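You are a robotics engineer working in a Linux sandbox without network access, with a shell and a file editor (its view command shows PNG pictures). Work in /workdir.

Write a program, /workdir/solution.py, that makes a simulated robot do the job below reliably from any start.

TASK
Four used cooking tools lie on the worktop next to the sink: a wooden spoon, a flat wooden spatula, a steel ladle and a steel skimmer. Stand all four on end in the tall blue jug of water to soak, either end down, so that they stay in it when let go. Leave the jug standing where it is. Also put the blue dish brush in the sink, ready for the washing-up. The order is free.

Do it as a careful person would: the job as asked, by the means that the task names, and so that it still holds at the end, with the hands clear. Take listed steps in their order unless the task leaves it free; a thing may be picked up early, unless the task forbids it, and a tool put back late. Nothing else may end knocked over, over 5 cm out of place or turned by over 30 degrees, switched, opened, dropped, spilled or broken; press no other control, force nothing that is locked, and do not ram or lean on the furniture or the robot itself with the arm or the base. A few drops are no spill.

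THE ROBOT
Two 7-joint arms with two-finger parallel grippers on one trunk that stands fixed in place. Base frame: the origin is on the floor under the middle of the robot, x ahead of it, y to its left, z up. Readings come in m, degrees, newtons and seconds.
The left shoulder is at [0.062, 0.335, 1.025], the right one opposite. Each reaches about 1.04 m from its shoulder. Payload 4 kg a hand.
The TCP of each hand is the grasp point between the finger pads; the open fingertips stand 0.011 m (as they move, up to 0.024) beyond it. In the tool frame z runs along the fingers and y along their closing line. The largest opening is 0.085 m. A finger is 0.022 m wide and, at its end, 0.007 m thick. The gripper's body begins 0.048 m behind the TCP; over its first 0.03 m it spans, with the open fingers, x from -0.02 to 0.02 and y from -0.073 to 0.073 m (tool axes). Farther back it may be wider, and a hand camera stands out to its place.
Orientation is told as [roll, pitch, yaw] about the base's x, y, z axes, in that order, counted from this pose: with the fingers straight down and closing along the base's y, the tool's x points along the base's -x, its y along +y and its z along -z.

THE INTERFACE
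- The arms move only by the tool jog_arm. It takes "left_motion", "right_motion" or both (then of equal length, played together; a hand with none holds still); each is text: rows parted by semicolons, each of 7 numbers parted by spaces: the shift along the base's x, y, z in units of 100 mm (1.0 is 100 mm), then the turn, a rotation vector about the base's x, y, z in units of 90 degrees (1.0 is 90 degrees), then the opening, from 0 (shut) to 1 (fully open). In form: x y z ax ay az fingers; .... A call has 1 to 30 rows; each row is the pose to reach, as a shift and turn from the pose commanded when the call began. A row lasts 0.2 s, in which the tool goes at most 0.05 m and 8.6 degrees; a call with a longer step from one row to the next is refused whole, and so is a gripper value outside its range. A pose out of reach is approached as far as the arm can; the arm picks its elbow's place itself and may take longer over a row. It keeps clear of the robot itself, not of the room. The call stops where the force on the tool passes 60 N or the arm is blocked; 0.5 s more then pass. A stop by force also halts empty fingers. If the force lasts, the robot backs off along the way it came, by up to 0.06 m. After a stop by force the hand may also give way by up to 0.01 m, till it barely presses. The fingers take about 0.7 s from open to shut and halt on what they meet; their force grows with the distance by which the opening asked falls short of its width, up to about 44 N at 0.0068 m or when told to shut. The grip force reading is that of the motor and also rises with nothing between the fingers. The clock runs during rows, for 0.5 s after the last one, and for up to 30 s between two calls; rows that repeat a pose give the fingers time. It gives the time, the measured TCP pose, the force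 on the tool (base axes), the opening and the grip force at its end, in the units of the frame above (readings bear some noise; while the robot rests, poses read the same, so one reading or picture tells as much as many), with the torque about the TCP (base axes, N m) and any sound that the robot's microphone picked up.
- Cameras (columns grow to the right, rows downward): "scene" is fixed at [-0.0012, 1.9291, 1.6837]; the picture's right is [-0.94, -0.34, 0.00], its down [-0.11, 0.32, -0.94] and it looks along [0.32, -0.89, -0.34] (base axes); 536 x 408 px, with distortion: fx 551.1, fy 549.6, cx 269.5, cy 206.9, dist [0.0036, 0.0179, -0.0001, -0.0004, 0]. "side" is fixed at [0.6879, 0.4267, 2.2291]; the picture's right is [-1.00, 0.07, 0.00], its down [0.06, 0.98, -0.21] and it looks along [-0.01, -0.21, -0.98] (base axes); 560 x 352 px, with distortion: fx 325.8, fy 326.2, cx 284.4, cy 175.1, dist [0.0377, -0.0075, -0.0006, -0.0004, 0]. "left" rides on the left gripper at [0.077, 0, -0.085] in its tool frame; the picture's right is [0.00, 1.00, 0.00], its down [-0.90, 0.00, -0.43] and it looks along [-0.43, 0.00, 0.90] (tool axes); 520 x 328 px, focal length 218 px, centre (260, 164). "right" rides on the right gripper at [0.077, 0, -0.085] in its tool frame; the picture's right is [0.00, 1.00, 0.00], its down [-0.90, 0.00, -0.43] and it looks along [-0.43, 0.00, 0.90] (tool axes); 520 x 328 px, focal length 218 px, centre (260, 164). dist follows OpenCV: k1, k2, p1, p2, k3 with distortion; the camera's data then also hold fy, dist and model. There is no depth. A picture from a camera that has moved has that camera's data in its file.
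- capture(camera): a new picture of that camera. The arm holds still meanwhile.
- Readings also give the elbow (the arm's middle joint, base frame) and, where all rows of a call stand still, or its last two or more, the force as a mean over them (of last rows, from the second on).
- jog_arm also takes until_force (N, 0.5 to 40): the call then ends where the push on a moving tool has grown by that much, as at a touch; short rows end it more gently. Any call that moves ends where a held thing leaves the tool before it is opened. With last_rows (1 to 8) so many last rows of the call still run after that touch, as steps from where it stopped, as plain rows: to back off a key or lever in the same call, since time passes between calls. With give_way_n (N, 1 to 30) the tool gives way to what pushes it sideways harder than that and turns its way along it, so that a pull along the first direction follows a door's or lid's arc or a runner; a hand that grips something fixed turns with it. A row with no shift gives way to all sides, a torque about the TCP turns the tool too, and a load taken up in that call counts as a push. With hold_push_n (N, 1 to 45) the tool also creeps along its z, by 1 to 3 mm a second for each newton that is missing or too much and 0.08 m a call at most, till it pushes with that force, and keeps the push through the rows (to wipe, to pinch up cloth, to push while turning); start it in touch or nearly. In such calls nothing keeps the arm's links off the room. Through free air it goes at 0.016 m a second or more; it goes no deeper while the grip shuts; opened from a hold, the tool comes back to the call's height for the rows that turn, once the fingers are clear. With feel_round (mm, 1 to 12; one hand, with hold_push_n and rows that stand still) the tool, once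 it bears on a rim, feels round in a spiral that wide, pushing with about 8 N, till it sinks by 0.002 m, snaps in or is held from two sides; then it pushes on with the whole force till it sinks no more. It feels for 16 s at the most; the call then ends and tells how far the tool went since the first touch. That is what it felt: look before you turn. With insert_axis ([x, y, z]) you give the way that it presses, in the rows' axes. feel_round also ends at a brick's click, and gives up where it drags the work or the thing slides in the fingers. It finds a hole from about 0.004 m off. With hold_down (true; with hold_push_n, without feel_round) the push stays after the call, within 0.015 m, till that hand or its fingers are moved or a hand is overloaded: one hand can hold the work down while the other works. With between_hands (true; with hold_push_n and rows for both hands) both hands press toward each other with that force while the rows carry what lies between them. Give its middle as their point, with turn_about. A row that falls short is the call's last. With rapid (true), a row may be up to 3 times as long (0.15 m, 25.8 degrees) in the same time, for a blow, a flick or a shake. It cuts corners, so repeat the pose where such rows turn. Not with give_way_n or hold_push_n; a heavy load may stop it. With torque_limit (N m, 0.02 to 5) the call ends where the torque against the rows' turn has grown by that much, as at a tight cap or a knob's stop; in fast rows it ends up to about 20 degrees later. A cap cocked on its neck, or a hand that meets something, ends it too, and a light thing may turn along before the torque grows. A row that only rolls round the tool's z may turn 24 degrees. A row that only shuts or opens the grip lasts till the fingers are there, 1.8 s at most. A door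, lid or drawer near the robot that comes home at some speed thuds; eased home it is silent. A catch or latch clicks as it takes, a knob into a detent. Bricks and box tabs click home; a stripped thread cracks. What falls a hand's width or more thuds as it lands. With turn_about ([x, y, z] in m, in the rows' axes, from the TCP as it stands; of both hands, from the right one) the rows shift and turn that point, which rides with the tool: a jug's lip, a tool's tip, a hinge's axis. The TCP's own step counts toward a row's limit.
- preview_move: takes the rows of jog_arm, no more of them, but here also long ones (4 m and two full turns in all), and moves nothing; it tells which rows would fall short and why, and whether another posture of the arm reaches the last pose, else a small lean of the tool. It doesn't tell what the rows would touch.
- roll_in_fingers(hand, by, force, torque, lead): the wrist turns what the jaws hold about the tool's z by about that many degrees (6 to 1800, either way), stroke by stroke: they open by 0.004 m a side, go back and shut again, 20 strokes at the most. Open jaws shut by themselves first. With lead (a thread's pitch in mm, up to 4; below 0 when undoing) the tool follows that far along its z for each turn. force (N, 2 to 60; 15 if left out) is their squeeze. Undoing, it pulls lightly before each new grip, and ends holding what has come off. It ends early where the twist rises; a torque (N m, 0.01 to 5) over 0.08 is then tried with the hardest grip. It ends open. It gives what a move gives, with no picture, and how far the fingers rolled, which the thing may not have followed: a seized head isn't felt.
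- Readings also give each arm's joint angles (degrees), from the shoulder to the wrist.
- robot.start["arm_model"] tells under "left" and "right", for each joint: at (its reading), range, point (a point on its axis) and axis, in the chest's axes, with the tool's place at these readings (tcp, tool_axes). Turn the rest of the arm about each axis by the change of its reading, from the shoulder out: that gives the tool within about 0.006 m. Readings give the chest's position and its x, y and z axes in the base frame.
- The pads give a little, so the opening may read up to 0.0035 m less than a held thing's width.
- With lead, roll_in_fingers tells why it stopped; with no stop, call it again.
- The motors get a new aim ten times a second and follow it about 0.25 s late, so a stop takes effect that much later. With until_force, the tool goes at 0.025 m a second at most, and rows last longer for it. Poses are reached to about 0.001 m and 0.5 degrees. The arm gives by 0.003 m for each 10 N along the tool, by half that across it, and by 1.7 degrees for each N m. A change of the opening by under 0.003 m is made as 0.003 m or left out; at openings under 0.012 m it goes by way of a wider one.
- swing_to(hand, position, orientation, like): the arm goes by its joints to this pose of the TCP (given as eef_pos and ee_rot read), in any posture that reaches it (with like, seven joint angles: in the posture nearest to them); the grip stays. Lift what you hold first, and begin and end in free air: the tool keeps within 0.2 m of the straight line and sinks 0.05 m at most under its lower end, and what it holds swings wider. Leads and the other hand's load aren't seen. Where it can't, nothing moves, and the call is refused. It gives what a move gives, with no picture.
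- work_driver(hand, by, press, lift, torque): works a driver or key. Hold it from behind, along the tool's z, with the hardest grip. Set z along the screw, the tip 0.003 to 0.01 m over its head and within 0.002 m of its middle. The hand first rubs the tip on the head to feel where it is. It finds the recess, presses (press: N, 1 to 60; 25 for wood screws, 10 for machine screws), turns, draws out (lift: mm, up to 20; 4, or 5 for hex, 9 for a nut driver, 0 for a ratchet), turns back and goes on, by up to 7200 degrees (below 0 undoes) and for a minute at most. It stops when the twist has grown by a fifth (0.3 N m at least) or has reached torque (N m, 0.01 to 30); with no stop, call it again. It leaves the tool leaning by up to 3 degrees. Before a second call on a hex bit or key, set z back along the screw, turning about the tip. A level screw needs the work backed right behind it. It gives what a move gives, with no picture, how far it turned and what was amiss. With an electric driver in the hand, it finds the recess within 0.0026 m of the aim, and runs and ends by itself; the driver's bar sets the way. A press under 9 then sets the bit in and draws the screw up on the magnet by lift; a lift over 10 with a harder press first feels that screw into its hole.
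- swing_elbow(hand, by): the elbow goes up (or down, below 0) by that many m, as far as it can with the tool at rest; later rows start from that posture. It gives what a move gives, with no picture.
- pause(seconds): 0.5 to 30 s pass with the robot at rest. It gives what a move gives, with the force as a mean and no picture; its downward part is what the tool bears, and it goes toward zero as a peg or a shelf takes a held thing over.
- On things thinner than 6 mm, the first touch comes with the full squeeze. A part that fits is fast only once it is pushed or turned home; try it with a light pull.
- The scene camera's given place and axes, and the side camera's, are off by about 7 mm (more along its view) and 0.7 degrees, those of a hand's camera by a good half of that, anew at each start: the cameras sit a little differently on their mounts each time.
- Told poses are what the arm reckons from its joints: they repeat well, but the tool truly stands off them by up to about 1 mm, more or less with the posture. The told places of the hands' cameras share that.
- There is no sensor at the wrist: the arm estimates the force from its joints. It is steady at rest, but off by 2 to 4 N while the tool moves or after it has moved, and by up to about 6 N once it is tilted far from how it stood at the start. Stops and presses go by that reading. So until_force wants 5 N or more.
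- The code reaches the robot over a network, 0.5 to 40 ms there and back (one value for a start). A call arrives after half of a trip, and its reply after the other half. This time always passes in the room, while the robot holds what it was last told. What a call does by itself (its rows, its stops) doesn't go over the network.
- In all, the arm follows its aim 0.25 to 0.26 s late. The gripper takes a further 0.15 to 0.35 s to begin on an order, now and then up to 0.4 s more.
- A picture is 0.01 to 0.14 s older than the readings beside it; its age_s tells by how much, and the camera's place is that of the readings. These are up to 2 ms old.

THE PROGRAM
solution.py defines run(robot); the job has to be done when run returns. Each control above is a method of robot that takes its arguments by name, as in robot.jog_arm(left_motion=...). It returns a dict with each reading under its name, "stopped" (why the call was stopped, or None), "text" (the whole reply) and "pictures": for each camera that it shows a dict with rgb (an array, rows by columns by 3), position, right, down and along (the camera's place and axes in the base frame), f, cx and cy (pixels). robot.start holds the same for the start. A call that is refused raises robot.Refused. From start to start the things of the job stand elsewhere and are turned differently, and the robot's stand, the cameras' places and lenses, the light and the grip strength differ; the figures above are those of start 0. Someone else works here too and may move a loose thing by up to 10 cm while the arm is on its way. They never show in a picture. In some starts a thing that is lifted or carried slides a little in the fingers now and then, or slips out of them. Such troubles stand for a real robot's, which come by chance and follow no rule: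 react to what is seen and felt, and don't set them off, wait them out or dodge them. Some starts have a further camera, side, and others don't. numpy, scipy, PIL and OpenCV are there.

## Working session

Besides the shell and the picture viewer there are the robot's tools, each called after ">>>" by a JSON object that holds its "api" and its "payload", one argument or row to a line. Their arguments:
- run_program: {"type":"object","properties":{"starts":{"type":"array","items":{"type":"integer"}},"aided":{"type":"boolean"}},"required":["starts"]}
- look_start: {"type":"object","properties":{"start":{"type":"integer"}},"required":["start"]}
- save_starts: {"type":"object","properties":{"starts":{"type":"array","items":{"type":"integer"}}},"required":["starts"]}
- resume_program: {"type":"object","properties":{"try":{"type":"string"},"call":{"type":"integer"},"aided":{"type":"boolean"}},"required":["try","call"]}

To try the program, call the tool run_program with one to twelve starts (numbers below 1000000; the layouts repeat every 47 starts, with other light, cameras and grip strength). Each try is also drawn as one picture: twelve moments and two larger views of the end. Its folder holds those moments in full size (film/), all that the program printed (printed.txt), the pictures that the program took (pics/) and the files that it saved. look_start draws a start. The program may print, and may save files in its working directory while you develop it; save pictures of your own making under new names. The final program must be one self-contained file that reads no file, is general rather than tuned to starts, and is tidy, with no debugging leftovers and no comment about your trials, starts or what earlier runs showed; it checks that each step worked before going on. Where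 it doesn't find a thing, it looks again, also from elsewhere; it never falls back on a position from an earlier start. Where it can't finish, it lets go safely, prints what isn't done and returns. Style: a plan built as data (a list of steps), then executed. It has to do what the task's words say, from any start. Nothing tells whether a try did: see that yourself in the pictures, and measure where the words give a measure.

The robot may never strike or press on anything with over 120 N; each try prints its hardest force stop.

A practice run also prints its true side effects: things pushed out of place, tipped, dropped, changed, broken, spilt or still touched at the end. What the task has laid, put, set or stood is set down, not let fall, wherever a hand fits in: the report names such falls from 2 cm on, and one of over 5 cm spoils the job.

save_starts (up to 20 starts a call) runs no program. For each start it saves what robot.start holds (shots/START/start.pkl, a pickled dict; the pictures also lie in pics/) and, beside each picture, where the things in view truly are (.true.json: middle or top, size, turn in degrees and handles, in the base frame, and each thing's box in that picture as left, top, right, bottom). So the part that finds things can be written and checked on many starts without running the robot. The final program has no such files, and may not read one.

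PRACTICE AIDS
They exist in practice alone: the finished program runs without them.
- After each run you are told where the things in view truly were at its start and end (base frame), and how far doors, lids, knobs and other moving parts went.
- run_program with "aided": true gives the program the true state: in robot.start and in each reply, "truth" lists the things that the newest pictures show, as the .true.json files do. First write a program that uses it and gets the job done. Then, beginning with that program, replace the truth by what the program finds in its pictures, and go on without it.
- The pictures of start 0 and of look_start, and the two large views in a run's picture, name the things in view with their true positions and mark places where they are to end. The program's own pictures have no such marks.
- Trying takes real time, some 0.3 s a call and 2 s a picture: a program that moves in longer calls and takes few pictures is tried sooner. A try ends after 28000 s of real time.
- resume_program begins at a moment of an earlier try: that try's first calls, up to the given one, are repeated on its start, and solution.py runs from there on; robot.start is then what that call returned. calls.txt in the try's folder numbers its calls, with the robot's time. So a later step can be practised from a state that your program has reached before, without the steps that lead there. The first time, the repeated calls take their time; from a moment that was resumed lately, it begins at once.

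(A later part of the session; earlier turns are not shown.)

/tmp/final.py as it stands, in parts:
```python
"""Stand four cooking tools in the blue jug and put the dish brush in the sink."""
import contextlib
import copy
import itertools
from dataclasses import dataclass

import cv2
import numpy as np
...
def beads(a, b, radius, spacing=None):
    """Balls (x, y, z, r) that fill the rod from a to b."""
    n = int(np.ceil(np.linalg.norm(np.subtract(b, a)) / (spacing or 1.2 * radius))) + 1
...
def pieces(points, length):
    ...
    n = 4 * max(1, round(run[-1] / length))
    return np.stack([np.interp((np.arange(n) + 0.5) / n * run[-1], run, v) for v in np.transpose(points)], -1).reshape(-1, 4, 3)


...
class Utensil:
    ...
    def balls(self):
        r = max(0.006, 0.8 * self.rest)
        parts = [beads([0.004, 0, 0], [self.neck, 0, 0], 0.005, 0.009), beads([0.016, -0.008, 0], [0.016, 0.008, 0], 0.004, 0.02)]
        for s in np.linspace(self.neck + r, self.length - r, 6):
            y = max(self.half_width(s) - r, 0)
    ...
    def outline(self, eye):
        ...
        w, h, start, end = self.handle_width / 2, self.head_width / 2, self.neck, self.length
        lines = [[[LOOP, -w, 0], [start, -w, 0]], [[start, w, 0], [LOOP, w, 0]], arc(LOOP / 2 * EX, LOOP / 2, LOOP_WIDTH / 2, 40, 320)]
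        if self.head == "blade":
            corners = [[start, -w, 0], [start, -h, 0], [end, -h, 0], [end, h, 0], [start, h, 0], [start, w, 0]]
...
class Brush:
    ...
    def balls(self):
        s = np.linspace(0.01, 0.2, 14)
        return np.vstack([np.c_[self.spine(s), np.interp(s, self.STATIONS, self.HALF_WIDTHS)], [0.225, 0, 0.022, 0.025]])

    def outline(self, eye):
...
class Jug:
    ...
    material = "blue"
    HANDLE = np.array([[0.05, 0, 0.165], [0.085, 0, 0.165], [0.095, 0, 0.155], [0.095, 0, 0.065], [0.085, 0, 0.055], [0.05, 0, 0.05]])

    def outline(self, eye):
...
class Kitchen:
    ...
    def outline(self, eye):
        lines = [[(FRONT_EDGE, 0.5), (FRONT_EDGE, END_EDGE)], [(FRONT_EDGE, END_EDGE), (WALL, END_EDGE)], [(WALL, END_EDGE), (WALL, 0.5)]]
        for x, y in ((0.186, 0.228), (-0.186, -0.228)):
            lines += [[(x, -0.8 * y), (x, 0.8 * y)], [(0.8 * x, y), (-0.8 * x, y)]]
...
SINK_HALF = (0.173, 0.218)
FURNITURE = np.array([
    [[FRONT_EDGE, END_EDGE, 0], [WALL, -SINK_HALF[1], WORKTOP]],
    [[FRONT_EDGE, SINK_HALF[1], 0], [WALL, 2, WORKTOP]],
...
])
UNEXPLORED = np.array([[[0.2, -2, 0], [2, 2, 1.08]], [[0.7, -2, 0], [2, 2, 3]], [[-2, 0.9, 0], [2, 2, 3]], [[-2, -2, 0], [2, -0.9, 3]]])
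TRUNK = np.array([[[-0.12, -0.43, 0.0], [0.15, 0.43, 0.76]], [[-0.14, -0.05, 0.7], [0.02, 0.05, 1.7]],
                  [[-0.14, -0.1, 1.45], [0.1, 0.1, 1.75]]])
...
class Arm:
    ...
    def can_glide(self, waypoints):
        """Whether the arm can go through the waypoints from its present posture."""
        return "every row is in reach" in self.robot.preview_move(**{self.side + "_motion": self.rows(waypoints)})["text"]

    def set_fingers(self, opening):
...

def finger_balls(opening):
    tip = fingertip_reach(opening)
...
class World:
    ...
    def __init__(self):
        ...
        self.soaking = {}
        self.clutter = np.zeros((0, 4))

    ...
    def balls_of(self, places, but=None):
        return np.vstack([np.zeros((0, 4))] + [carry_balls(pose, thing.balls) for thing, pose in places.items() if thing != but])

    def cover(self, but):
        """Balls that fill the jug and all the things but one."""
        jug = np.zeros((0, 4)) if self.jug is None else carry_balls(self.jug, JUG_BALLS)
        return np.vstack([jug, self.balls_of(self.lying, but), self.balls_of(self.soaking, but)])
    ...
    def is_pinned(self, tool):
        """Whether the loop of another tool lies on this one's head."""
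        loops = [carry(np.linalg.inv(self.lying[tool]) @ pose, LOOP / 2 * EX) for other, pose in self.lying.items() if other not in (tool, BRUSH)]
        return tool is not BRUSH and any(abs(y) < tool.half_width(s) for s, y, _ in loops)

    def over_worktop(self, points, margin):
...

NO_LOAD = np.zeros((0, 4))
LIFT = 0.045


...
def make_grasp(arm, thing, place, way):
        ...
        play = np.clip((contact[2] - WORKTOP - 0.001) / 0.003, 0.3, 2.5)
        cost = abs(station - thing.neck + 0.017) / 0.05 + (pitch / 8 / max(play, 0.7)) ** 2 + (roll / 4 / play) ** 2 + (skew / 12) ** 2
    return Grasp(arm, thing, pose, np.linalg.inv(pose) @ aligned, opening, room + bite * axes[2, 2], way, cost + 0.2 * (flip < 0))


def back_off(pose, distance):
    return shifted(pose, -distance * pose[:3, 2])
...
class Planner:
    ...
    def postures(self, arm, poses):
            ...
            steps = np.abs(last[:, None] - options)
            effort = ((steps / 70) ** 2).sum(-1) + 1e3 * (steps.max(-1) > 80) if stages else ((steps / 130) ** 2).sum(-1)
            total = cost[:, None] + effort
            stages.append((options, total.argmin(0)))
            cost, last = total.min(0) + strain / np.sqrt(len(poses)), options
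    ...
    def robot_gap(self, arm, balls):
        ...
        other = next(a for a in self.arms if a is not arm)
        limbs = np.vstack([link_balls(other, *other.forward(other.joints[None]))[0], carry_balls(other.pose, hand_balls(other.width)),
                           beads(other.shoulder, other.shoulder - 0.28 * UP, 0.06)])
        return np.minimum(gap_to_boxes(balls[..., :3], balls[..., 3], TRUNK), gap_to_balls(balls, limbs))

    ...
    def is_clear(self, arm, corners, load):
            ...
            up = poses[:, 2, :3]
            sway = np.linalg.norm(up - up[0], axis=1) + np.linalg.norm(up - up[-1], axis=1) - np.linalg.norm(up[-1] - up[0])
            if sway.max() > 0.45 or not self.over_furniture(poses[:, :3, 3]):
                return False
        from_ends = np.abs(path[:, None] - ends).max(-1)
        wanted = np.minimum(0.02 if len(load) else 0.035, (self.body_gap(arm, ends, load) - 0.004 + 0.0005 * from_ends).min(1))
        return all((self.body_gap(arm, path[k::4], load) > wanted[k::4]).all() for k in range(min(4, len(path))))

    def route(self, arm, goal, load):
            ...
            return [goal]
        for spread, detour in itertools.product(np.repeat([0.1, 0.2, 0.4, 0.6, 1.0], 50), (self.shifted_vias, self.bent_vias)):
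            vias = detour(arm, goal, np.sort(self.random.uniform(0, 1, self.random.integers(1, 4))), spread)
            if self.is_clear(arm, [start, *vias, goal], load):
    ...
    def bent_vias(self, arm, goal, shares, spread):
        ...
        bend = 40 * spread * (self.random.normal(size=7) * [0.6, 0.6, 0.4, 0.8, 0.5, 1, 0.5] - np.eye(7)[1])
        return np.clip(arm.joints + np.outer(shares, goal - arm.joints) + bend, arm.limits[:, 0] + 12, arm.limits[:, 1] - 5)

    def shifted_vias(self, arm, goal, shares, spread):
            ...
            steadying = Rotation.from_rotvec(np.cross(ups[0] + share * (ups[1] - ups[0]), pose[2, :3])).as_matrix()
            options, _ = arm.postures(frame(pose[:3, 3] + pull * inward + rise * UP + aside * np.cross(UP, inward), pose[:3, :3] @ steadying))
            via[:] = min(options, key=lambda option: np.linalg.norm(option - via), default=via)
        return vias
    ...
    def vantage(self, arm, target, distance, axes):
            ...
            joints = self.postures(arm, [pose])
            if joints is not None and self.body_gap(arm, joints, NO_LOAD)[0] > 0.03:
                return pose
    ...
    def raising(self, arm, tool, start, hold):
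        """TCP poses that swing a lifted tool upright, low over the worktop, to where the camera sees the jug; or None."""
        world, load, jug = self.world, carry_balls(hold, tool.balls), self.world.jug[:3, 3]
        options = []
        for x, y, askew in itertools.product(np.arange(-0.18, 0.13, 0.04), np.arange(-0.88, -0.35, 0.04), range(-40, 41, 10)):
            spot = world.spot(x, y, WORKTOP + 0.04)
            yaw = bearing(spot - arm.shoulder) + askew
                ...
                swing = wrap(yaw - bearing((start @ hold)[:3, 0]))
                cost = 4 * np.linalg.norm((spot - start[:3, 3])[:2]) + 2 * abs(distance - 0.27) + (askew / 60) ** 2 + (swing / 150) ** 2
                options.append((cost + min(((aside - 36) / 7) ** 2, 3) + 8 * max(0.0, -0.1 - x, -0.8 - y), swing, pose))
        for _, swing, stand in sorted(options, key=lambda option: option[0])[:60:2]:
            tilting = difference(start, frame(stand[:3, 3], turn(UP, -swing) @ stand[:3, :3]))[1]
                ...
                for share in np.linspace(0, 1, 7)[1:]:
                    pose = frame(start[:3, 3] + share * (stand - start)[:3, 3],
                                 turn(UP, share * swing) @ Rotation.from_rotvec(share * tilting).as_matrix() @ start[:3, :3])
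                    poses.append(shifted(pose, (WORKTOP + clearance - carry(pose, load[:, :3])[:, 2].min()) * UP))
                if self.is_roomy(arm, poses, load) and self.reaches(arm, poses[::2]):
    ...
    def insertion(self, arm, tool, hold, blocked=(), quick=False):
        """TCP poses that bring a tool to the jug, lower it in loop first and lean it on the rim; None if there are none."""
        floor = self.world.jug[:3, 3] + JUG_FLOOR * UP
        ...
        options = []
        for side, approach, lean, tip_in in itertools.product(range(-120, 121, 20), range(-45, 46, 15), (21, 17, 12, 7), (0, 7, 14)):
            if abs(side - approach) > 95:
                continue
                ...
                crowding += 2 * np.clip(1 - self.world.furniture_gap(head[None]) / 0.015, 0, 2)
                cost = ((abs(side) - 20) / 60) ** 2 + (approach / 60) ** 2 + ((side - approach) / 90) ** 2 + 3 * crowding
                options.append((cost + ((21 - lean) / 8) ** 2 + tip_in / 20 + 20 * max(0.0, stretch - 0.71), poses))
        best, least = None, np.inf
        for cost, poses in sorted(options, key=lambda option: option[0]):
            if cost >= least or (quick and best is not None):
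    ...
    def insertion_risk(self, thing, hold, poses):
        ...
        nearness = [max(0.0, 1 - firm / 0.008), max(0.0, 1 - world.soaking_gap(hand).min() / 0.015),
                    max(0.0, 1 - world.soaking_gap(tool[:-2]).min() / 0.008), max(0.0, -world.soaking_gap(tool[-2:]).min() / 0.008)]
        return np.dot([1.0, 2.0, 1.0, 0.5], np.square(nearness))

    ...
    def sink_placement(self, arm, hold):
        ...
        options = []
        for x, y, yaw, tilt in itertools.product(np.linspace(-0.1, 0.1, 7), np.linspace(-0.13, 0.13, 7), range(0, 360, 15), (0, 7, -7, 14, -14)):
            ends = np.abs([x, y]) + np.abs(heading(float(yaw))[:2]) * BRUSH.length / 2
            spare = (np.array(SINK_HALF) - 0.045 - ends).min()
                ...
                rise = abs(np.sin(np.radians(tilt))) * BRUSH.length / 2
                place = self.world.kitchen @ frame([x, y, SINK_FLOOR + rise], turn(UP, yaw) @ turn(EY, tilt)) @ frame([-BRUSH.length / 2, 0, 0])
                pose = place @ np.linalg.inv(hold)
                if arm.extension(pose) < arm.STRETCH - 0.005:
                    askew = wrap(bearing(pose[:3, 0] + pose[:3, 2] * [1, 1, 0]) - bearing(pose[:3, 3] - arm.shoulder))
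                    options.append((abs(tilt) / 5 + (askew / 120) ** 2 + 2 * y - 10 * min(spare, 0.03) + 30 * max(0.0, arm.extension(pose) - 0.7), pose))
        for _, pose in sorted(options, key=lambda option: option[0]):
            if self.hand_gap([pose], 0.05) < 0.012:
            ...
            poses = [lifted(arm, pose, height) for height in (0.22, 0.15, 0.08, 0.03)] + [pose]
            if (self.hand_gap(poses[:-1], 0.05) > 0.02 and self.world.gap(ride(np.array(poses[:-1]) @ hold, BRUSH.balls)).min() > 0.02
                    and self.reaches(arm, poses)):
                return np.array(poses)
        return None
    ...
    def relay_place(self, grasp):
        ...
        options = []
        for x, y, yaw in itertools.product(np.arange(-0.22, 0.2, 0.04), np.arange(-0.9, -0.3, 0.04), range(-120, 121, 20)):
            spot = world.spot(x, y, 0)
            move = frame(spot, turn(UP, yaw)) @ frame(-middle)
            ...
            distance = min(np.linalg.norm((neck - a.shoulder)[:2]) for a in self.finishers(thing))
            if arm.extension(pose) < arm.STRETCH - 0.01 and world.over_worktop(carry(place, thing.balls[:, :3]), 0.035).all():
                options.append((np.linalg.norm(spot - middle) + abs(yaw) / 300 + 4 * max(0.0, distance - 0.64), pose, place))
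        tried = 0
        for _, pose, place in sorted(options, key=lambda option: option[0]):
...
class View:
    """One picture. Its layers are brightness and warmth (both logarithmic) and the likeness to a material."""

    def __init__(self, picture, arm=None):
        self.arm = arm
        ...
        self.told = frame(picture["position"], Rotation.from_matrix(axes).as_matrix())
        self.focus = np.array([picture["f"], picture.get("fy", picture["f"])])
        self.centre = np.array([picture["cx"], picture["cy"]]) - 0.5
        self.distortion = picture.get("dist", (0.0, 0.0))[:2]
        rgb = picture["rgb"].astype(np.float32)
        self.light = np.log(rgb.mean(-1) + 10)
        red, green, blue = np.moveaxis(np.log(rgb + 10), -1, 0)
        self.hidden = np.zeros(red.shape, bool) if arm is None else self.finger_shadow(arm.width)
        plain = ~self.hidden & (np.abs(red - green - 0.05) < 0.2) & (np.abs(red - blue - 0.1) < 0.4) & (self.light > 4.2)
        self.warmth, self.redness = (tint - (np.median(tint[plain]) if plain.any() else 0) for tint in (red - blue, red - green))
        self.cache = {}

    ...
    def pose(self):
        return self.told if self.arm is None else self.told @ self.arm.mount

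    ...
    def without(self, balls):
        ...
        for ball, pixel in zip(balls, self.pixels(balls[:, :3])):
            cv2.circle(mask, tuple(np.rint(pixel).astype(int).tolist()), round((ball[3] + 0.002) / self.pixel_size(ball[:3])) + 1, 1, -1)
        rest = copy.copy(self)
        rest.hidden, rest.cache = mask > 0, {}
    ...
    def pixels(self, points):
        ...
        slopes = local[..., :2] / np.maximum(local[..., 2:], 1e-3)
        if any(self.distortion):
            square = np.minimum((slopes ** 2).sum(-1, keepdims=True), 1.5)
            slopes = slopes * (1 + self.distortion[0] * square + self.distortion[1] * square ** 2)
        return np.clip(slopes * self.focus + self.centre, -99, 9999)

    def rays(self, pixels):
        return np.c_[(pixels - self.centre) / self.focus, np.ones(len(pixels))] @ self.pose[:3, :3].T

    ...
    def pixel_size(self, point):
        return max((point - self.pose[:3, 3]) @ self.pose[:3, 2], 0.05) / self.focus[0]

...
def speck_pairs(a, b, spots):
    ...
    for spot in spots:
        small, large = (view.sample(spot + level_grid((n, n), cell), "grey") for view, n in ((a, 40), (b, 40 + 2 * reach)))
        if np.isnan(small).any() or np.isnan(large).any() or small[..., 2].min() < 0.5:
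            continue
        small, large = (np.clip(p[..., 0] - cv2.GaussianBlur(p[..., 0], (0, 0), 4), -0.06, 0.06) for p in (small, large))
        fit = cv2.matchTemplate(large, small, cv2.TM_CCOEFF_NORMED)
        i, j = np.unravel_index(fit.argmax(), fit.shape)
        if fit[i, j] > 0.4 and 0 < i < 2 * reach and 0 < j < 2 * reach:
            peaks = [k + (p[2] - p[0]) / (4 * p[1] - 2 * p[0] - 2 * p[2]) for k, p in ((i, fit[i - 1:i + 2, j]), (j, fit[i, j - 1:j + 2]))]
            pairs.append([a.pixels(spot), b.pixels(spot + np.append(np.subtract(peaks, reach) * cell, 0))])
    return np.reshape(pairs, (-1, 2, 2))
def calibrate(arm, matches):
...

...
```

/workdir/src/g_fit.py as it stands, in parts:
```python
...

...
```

```bash
cd /workdir && cp -r src /tmp/src_before_tidy && cat > /tmp/e.py <<'EOF'
exec(open('dev/ed.py').read())
edit('src/a_head.py',
('''"""Stand four cooking tools in the blue jug and put the dish brush in the sink."""
''','''"""Stand four cooking tools in the blue jug and put the dish brush in the sink.

The hands' cameras find the sink, the jug and the things by fitting known outlines to their pictures. Each tool is
pinched by its handle, swung upright, lowered loop first until it is felt on the jug's floor, and leant on the rim.
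Lengths are in metres, angles in degrees; a pose is a 4 by 4 matrix; a ball is a row of x, y, z and its radius.
"""
'''),
('''    return np.stack([np.interp((np.arange(n) + 0.5) / n * run[-1], run, v) for v in np.transpose(points)], -1).reshape(-1, 4, 3)
''','''    stations = (np.arange(n) + 0.5) / n * run[-1]
    return np.stack([np.interp(stations, run, v) for v in np.transpose(points)], -1).reshape(-1, 4, 3)
'''),
('"""Balls (x, y, z, r) that fill','"""Balls that fill'))
edit('src/b_shapes.py',
('''0.005, 0.009), beads([0.016, -0.008, 0]''','''0.005, 0.009),
                 beads([0.016, -0.008, 0]'''),
('''[LOOP, w, 0]], arc(LOOP / 2 * EX''','''[LOOP, w, 0]],
                 arc(LOOP / 2 * EX'''),
('''        return np.vstack([np.c_[self.spine(s), np.interp(s, self.STATIONS, self.HALF_WIDTHS)], [0.225, 0, 0.022, 0.025]])
''','''        handle = np.c_[self.spine(s), np.interp(s, self.STATIONS, self.HALF_WIDTHS)]
        return np.vstack([handle, [0.225, 0, 0.022, 0.025]])
'''),
('''[0.095, 0, 0.155], [0.095, 0, 0.065],''','''[0.095, 0, 0.155],
                       [0.095, 0, 0.065],'''),
('''        lines = [[(FRONT_EDGE, 0.5), (FRONT_EDGE, END_EDGE)], [(FRONT_EDGE, END_EDGE), (WALL, END_EDGE)], [(WALL, END_EDGE), (WALL, 0.5)]]
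''','''        corners = [(FRONT_EDGE, 0.5), (FRONT_EDGE, END_EDGE), (WALL, END_EDGE), (WALL, 0.5)]
        lines = list(zip(corners, corners[1:]))
'''),
('''[[0.7, -2, 0], [2, 2, 3]], [[-2, 0.9, 0]''','''[[0.7, -2, 0], [2, 2, 3]],
                       [[-2, 0.9, 0]'''),
('''FURNITURE = np.array([
''','''FURNITURE = np.array([                                # boxes in the kitchen's frame, the sink unit first
'''),
('''UNEXPLORED = np.array(''','''# Boxes in the base frame: what the arms keep out of until the sink is found, and the robot's own trunk.
UNEXPLORED = np.array('''))
edit('src/c_arm.py',
('''        return "every row is in reach" in self.robot.preview_move(**{self.side + "_motion": self.rows(waypoints)})["text"]
''','''        reply = self.robot.preview_move(**{self.side + "_motion": self.rows(waypoints)})
        return "every row is in reach" in reply["text"]
'''))
edit('src/d_world.py',
('''        return np.vstack([np.zeros((0, 4))] + [carry_balls(pose, thing.balls) for thing, pose in places.items() if thing != but])
''','''        return np.vstack([NOTHING] + [carry_balls(pose, thing.balls) for thing, pose in places.items() if thing != but])
'''),
('self.clutter = np.zeros((0, 4))','self.clutter = NOTHING'),
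('jug = np.zeros((0, 4)) if','jug = NOTHING if'),
('def finger_balls(opening):','NOTHING = np.zeros((0, 4))\n\n\ndef finger_balls(opening):'),
('''        loops = [carry(np.linalg.inv(self.lying[tool]) @ pose, LOOP / 2 * EX) for other, pose in self.lying.items() if other not in (tool, BRUSH)]
''','''        loops = [carry(np.linalg.inv(self.lying[tool]) @ pose, LOOP / 2 * EX)
                 for other, pose in self.lying.items() if other not in (tool, BRUSH)]
'''))
edit('src/e_plan.py',
('NO_LOAD = np.zeros((0, 4))\nLIFT = 0.045\n','LIFT = 0.045    # how high a thing is lifted straight off the worktop\n'),
('joints, NO_LOAD)','joints, NOTHING)'),
('''        cost = abs(station - thing.neck + 0.017) / 0.05 + (pitch / 8 / max(play, 0.7)) ** 2 + (roll / 4 / play) ** 2 + (skew / 12) ** 2
    return Grasp(arm, thing, pose, np.linalg.inv(pose) @ aligned, opening, room + bite * axes[2, 2], way, cost + 0.2 * (flip < 0))
''','''        cost = abs(station - thing.neck + 0.017) / 0.05
        cost += (pitch / 8 / max(play, 0.7)) ** 2 + (roll / 4 / play) ** 2 + (skew / 12) ** 2
    cost += 0.2 * (flip < 0)
    return Grasp(arm, thing, pose, np.linalg.inv(pose) @ aligned, opening, room + bite * axes[2, 2], way, cost)
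'''),
('''            effort = ((steps / 70) ** 2).sum(-1) + 1e3 * (steps.max(-1) > 80) if stages else ((steps / 130) ** 2).sum(-1)
            total = cost[:, None] + effort
''','''            total = cost[:, None] + ((steps / (70 if stages else 130)) ** 2).sum(-1)
            if stages:
                total += 1e3 * (steps.max(-1) > 80)
'''),
('''[0], carry_balls(other.pose, hand_balls(other.width)),
''','''[0],
                           carry_balls(other.pose, hand_balls(other.width)),
'''),
('''            sway = np.linalg.norm(up - up[0], axis=1) + np.linalg.norm(up - up[-1], axis=1) - np.linalg.norm(up[-1] - up[0])
''','''            sway = np.linalg.norm(up[:, None] - up[[0, -1]], axis=-1).sum(1) - np.linalg.norm(up[-1] - up[0])
'''),
('''        wanted = np.minimum(0.02 if len(load) else 0.035, (self.body_gap(arm, ends, load) - 0.004 + 0.0005 * from_ends).min(1))
''','''        near_ends = (self.body_gap(arm, ends, load) - 0.004 + 0.0005 * from_ends).min(1)
        wanted = np.minimum(0.02 if len(load) else 0.035, near_ends)
'''),
('''        for spread, detour in itertools.product(np.repeat([0.1, 0.2, 0.4, 0.6, 1.0], 50), (self.shifted_vias, self.bent_vias)):
''','''        spreads = np.repeat([0.1, 0.2, 0.4, 0.6, 1.0], 50)
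        for spread, detour in itertools.product(spreads, (self.shifted_vias, self.bent_vias)):
'''),
('''        return np.clip(arm.joints + np.outer(shares, goal - arm.joints) + bend, arm.limits[:, 0] + 12, arm.limits[:, 1] - 5)
''','''        vias = arm.joints + np.outer(shares, goal - arm.joints) + bend
        return np.clip(vias, arm.limits[:, 0] + 12, arm.limits[:, 1] - 5)
'''),
('''            options, _ = arm.postures(frame(pose[:3, 3] + pull * inward + rise * UP + aside * np.cross(UP, inward), pose[:3, :3] @ steadying))
''','''            place = pose[:3, 3] + pull * inward + rise * UP + aside * np.cross(UP, inward)
            options, _ = arm.postures(frame(place, pose[:3, :3] @ steadying))
'''),
('"""TCP poses that swing a lifted tool upright, low over the worktop, to where the camera sees the jug; or None."""','"""TCP poses that swing a lifted tool upright over the worktop, with the jug in the camera\'s view; or None."""'),
('''        for x, y, askew in itertools.product(np.arange(-0.18, 0.13, 0.04), np.arange(-0.88, -0.35, 0.04), range(-40, 41, 10)):
''','''        xs, ys = np.arange(-0.18, 0.13, 0.04), np.arange(-0.88, -0.35, 0.04)
        for x, y, askew in itertools.product(xs, ys, range(-40, 41, 10)):
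'''),
('''                cost = 4 * np.linalg.norm((spot - start[:3, 3])[:2]) + 2 * abs(distance - 0.27) + (askew / 60) ** 2 + (swing / 150) ** 2
                options.append((cost + min(((aside - 36) / 7) ** 2, 3) + 8 * max(0.0, -0.1 - x, -0.8 - y), swing, pose))
''','''                cost = 4 * np.linalg.norm((spot - start[:3, 3])[:2]) + (askew / 60) ** 2 + (swing / 150) ** 2
                cost += 2 * abs(distance - 0.27) + min(((aside - 36) / 7) ** 2, 3) + 8 * max(0.0, -0.1 - x, -0.8 - y)
                options.append((cost, swing, pose))
'''),
('''                    pose = frame(start[:3, 3] + share * (stand - start)[:3, 3],
                                 turn(UP, share * swing) @ Rotation.from_rotvec(share * tilting).as_matrix() @ start[:3, :3])
''','''                    axes = turn(UP, share * swing) @ Rotation.from_rotvec(share * tilting).as_matrix() @ start[:3, :3]
                    pose = frame(start[:3, 3] + share * (stand - start)[:3, 3], axes)
'''),
('and lean it on the rim; None if there are none."""','and lean it on the rim; or None."""'),
('''        for side, approach, lean, tip_in in itertools.product(range(-120, 121, 20), range(-45, 46, 15), (21, 17, 12, 7), (0, 7, 14)):
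''','''        sides, approaches = range(-120, 121, 20), range(-45, 46, 15)
        for side, approach, lean, tip_in in itertools.product(sides, approaches, (21, 17, 12, 7), (0, 7, 14)):
'''),
('''((side - approach) / 90) ** 2 + 3 * crowding
                options.append((cost + ((21 - lean) / 8) ** 2 + tip_in / 20 + 20 * max(0.0, stretch - 0.71), poses))
''','''((side - approach) / 90) ** 2
                cost += 3 * crowding + ((21 - lean) / 8) ** 2 + tip_in / 20 + 20 * max(0.0, stretch - 0.71)
                options.append((cost, poses))
'''),
('''.min() / 0.008), max(0.0, -world.soaking_gap''','''.min() / 0.008),
                    max(0.0, -world.soaking_gap'''),
('''        for x, y, yaw, tilt in itertools.product(np.linspace(-0.1, 0.1, 7), np.linspace(-0.13, 0.13, 7), range(0, 360, 15), (0, 7, -7, 14, -14)):
''','''        xs, ys = np.linspace(-0.1, 0.1, 7), np.linspace(-0.13, 0.13, 7)
        for x, y, yaw, tilt in itertools.product(xs, ys, range(0, 360, 15), (0, 7, -7, 14, -14)):
'''),
('''                place = self.world.kitchen @ frame([x, y, SINK_FLOOR + rise], turn(UP, yaw) @ turn(EY, tilt)) @ frame([-BRUSH.length / 2, 0, 0])
                pose = place @ np.linalg.inv(hold)
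''','''                middle = self.world.kitchen @ frame([x, y, SINK_FLOOR + rise], turn(UP, yaw) @ turn(EY, tilt))
                pose = middle @ frame([-BRUSH.length / 2, 0, 0]) @ np.linalg.inv(hold)
'''),
('''                    options.append((abs(tilt) / 5 + (askew / 120) ** 2 + 2 * y - 10 * min(spare, 0.03) + 30 * max(0.0, arm.extension(pose) - 0.7), pose))
''','''                    cost = abs(tilt) / 5 + (askew / 120) ** 2 + 2 * y - 10 * min(spare, 0.03)
                    options.append((cost + 30 * max(0.0, arm.extension(pose) - 0.7), pose))
'''),
('''            if (self.hand_gap(poses[:-1], 0.05) > 0.02 and self.world.gap(ride(np.array(poses[:-1]) @ hold, BRUSH.balls)).min() > 0.02
                    and self.reaches(arm, poses)):
''','''            brush_gap = self.world.gap(ride(np.array(poses[:-1]) @ hold, BRUSH.balls)).min()
            if min(self.hand_gap(poses[:-1], 0.05), brush_gap) > 0.02 and self.reaches(arm, poses):
'''),
('''        found = []
        for arm, station in itertools.product(self.arms, stations):
            ways = itertools.product([station], (1, -1), range(0, 56, 5 if thing is BRUSH else 10), range(-24, 25, 8), range(-60, 61, 15))
''','''        pitches, found = range(0, 56, 5 if thing is BRUSH else 10), []
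        for arm, station in itertools.product(self.arms, stations):
            ways = itertools.product([station], (1, -1), pitches, range(-24, 25, 8), range(-60, 61, 15))
'''),
('''        for x, y, yaw in itertools.product(np.arange(-0.22, 0.2, 0.04), np.arange(-0.9, -0.3, 0.04), range(-120, 121, 20)):
''','''        xs, ys = np.arange(-0.22, 0.2, 0.04), np.arange(-0.9, -0.3, 0.04)
        for x, y, yaw in itertools.product(xs, ys, range(-120, 121, 20)):
'''),
('''            if arm.extension(pose) < arm.STRETCH - 0.01 and world.over_worktop(carry(place, thing.balls[:, :3]), 0.035).all():
                options.append((np.linalg.norm(spot - middle) + abs(yaw) / 300 + 4 * max(0.0, distance - 0.64), pose, place))
''','''            in_reach = arm.extension(pose) < arm.STRETCH - 0.01
            if in_reach and world.over_worktop(carry(place, thing.balls[:, :3]), 0.035).all():
                cost = np.linalg.norm(spot - middle) + abs(yaw) / 300 + 4 * max(0.0, distance - 0.64)
                options.append((cost, pose, place))
'''))
edit('src/f_view.py',
('"""One picture. Its layers are brightness and warmth (both logarithmic) and the likeness to a material."""','"""A picture from a hand. Its layers are brightness, warmth (both logarithmic) and the likeness to a material."""'),
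('def __init__(self, picture, arm=None):','def __init__(self, picture, arm):'),
('''        self.focus = np.array([picture["f"], picture.get("fy", picture["f"])])
''','''        self.focus = picture["f"]
'''),
('''        self.distortion = picture.get("dist", (0.0, 0.0))[:2]
''',''),
('''        self.hidden = np.zeros(red.shape, bool) if arm is None else self.finger_shadow(arm.width)
        plain = ~self.hidden & (np.abs(red - green - 0.05) < 0.2) & (np.abs(red - blue - 0.1) < 0.4) & (self.light > 4.2)
        self.warmth, self.redness = (tint - (np.median(tint[plain]) if plain.any() else 0) for tint in (red - blue, red - green))
''','''        self.hidden = self.finger_shadow(arm.width)
        warmth, redness = red - blue, red - green
        grey = ~self.hidden & (np.abs(redness - 0.05) < 0.2) & (np.abs(warmth - 0.1) < 0.4) & (self.light > 4.2)
        self.warmth, self.redness = (tint - (np.median(tint[grey]) if grey.any() else 0) for tint in (warmth, redness))
'''),
('return self.told if self.arm is None else self.told @ self.arm.mount','return self.told @ self.arm.mount'),
('''            cv2.circle(mask, tuple(np.rint(pixel).astype(int).tolist()), round((ball[3] + 0.002) / self.pixel_size(ball[:3])) + 1, 1, -1)
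''','''            radius = round((ball[3] + 0.002) / self.pixel_size(ball[:3])) + 1
            cv2.circle(mask, tuple(np.rint(pixel).astype(int).tolist()), radius, 1, -1)
'''),
('''        if any(self.distortion):
            square = np.minimum((slopes ** 2).sum(-1, keepdims=True), 1.5)
            slopes = slopes * (1 + self.distortion[0] * square + self.distortion[1] * square ** 2)
''',''),
('/ self.focus[0]','/ self.focus'),
('''        small, large = (view.sample(spot + level_grid((n, n), cell), "grey") for view, n in ((a, 40), (b, 40 + 2 * reach)))
''','''        small = a.sample(spot + level_grid((40, 40), cell), "grey")
        large = b.sample(spot + level_grid((40 + 2 * reach, 40 + 2 * reach), cell), "grey")
'''),
('''        small, large = (np.clip(p[..., 0] - cv2.GaussianBlur(p[..., 0], (0, 0), 4), -0.06, 0.06) for p in (small, large))
        fit = cv2.matchTemplate(large, small, cv2.TM_CCOEFF_NORMED)
        i, j = np.unravel_index(fit.argmax(), fit.shape)
        if fit[i, j] > 0.4 and 0 < i < 2 * reach and 0 < j < 2 * reach:
            peaks = [k + (p[2] - p[0]) / (4 * p[1] - 2 * p[0] - 2 * p[2]) for k, p in ((i, fit[i - 1:i + 2, j]), (j, fit[i, j - 1:j + 2]))]
''','''        specks = [np.clip(p[..., 0] - cv2.GaussianBlur(p[..., 0], (0, 0), 4), -0.06, 0.06) for p in (large, small)]
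        match = cv2.matchTemplate(*specks, cv2.TM_CCOEFF_NORMED)
        i, j = np.unravel_index(match.argmax(), match.shape)
        if match[i, j] > 0.4 and 0 < i < 2 * reach and 0 < j < 2 * reach:
            peaks = [k + (p[2] - p[0]) / (4 * p[1] - 2 * p[0] - 2 * p[2] + 1e-9)
                     for k, p in ((i, match[i - 1:i + 2, j]), (j, match[i, j - 1:j + 2]))]
'''),
('''.ravel() / 0.0005 for a, b, pairs in matches]''','''.ravel() / 0.0005
                for a, b, pairs in matches]'''))
edit('src/g_fit.py',
('''        trials = np.vstack([best, best[random.integers(len(best), size=count)] + random.normal(size=(count, len(spread))) * spread / 2 ** k])
        values = support(views, thing, poses_at(trials), blur)
        best = trials[np.argsort(-values)[:10]]
''','''        parents = best[random.integers(len(best), size=count)]
        rows = np.vstack([best, parents + random.normal(size=parents.shape) * spread / 2 ** k])
        values = support(views, thing, poses_at(rows), blur)
        best = rows[np.argsort(-values)[:10]]
'''),
('''        strength = sum(np.nan_to_num(edge_strength(*(cv2.filter2D(flat, -1, kernel) for kernel in kernels)) - CHANCE) for flat in flats)
''','''        strength = sum(np.nan_to_num(edge_strength(*(cv2.filter2D(flat, -1, kernel) for kernel in kernels)) - CHANCE)
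                       for flat in flats)
'''),
('''    return max((fit_level(views, thing, guess, shift, degrees, **options) for guess in guesses), key=lambda result: result[1])[0]
''','''    fits = [fit_level(views, thing, guess, shift, degrees, **options) for guess in guesses]
    return max(fits, key=lambda result: result[1])[0]
'''),
('''np.arange(0, 360, 3), free=lambda grid: world.over_worktop(grid, margin))[:5]''','''np.arange(0, 360, 3),
                         free=lambda grid: world.over_worktop(grid, margin))[:5]'''),
('''    pose = best_fit(views, thing, sweep(views, thing, area, (180, 230), 0.002, np.arange(0, 360, 3))[:5], (0.012, 0.004), 1.5)
''','''    guesses = sweep(views, thing, area, (180, 230), 0.002, np.arange(0, 360, 3))[:5]
    pose = best_fit(views, thing, guesses, (0.012, 0.004), 1.5)
'''),
('''    guesses = [frame(spots[likeness_at(views, "blue", spots[:, None] + body).argmax()])] + ([] if known is None else [known])
''','''    bluest = frame(spots[likeness_at(views, "blue", spots[:, None] + body).argmax()])
    guesses = [bluest] if known is None else [bluest, known]
'''),
('"""Poses of a tool that stands in the jug, for rows of: where it rests on the rim, how far askew its foot is, its twist."""','"""Poses of a tool in the jug, for rows of: where it rests on the rim, how far askew its foot is, its twist."""'),
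('''    pose, _ = fit(views, Head(tool), lambda steps: nudges(leaning(world.jug, angles + steps[:, :3]), tool.neck * EX, steps[:, 3:]),
''','''    pose, _ = fit(views, Head(tool),
                  lambda steps: nudges(leaning(world.jug, angles + steps[:, :3]), tool.neck * EX, steps[:, 3:]),
'''))
edit('src/h_job.py',
('''        guesses = [world.soaking[tool]] if tool in world.soaking else leaning(world.jug, np.outer(range(0, 360, 90), [1, 0, 1]))
''','''        all_round = leaning(world.jug, np.outer(range(0, 360, 90), [1, 0, 1]))
        guesses = [world.soaking[tool]] if tool in world.soaking else all_round
'''),
('"""Go down through the poses, going on twice after a stop; tells whether the hand gets within this slack of the last."""','"""Go down through the poses, twice going on after a stop; tells whether the last is reached within a slack."""'),
('''                stopped = arm.glide([*arm.forward(np.linspace(arm.joints, joints, 6)[1:-1])[1], pose], step=0.02, step_degrees=4.0)
''','''                _, way = arm.forward(np.linspace(arm.joints, joints, 6)[1:-1])
                stopped = arm.glide([*way, pose], step=0.02, step_degrees=4.0)
'''),
('''            arm.glide([max(poses, key=lambda pose: self.planner.hand_gap(between(arm.pose, pose, 0.03, 90), arm.width))], step=0.012)
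''','''            gaps = [self.planner.hand_gap(between(arm.pose, pose, 0.03, 90), arm.width) for pose in poses]
            arm.glide([poses[np.argmax(gaps)]], step=0.012)
'''),
('for x, y, yaw, tilt, distance in ((-0.1, -0.42, 60, 15, 0.32), (0, -0.6, 0, 15, 0.38), (-0.12, -0.8, -60, 15, 0.32), (0.14, -0.66, 0, 45, 0.42))','for x, y, yaw, tilt, distance in SCAN'),
('SCAN_TWISTS = (0, 35, -35)\n',''),
('shut farther than this hold nothing\n','''shut farther than this hold nothing
# Views that cover the worktop, in the kitchen's frame: x and y of the spot, yaw and tilt of the hand, distance.
SCAN = ((-0.1, -0.42, 60, 15, 0.32), (0, -0.6, 0, 15, 0.38), (-0.12, -0.8, -60, 15, 0.32), (0.14, -0.66, 0, 45, 0.42))
SCAN_TWISTS = (0, 35, -35)
'''),
('''lifted(arm, grasp.pose, 0.025), shifted(grasp.pose, 0.004 * UP)]''','''lifted(arm, grasp.pose, 0.025),
                    shifted(grasp.pose, 0.004 * UP)]'''),
('else NO_LOAD','else NOTHING'))
EOF
python3 /tmp/e.py && cat > dev/build.sh <<'EOF'
#!/bin/bash
cd /workdir; python3 - <<'PY'
import glob
open('/tmp/final.py','w').write('\n\n\n'.join(open(f).read().strip('\n') for f in sorted(glob.glob('src/[a-h]_*.py')))+'\n')
PY
if [ "$1" = final ]; then cp /tmp/final.py solution.py; else cat /tmp/final.py dev/wrap.py > solution.py; fi
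python3 -c "import ast;ast.parse(open('/workdir/solution.py').read())"; wc -l solution.py
EOF
dev/build.sh; grep -n '.\{121,\}' /tmp/final.py; grep -n "NO_LOAD\| $" /tmp/final.py; python3 dev/plantest.py 0 11 | cut -c1-300
```

```text
1886 solution.py
0 r=0.98 16s brush: l(0.14 -1 p20 r-16 s-15) | spatula: FAIL | ladle: r(0.22 1 p0 r0 s0) st[-0.11 -0.83  1.16] a35 rt4 dq113 [a100 l17 r0.0] | skimmer: r(0.22 1 p0 r0 s0) st[-0.12 -0.69  1.16] a-34 rt1 dq57 [a-100 l17 r6.8] | spoon: l(0.21 1 p0 r0 s0)> r(0.21 1 p0 r0 s0) st[-0.12 -0.65  1.15] a-34 r
11 r=0.77 6s brush: r(0.14 1 p0 r0 s0) | spatula: r(0.22 1 p0 r0 s0) st[ 0.04 -0.44  1.15] a-36 rt1 dq74 [a60 l17 r0.0] | ladle: r(0.22 1 p0 r0 s0) st[ 0.05 -0.71  1.16] a37 rt1 dq41 [a80 l17 r4.0] | skimmer: r(0.22 1 p0 r0 s0) st[-0.03 -0.66  1.16] a-35 rtNone dq129 [a80 l12 r6.1] | spoon: r(0.21 1
```

```bash
cd /workdir; ls; ls src dev runs | head -100; wc -l src/*.py solution.py
```

```text
dev
pics
runs
shots
solution.py
src
start0
summ.py
summ2.py
dev:
aided_job.py
base.py
build.sh
collect.py
ed.py
hov.py
load.py
mc.py
mont.py
plantest.py
ptest.py
tconv.py
truth.py
vis.py
wrap.py

runs:
003_start1
004_start1
005_start1
006_start1
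007_start1
008_start1
009_start2
009_start9
010_start0
010_start1
010_start11
010_start13
010_start17
010_start22
010_start24
010_start3
010_start4
010_start5
010_start7
010_start9
011_start2
012_start0
012_start1
012_start17
012_start4
012_start5
012_start9
013_start0
013_start10
013_start11
013_start12
013_start13
013_start14
013_start3
013_start5
013_start6
013_start7
013_start8
013_start9
014_start11
014_start5
015_start11
015_start15
015_start16
015_start18
015_start19
015_start20
015_start21
015_start22
015_start23
015_start8

src:
a_head.py
b_shapes.py
c_arm.py
d_world.py
e_plan.py
f_view.py
g_fit.py
h_job.py
   117 src/a_head.py
   155 src/b_shapes.py
   131 src/c_arm.py
   120 src/d_world.py
   422 src/e_plan.py
   129 src/f_view.py
   236 src/g_fit.py
   479 src/h_job.py
  1886 solution.py
  3675 total
```

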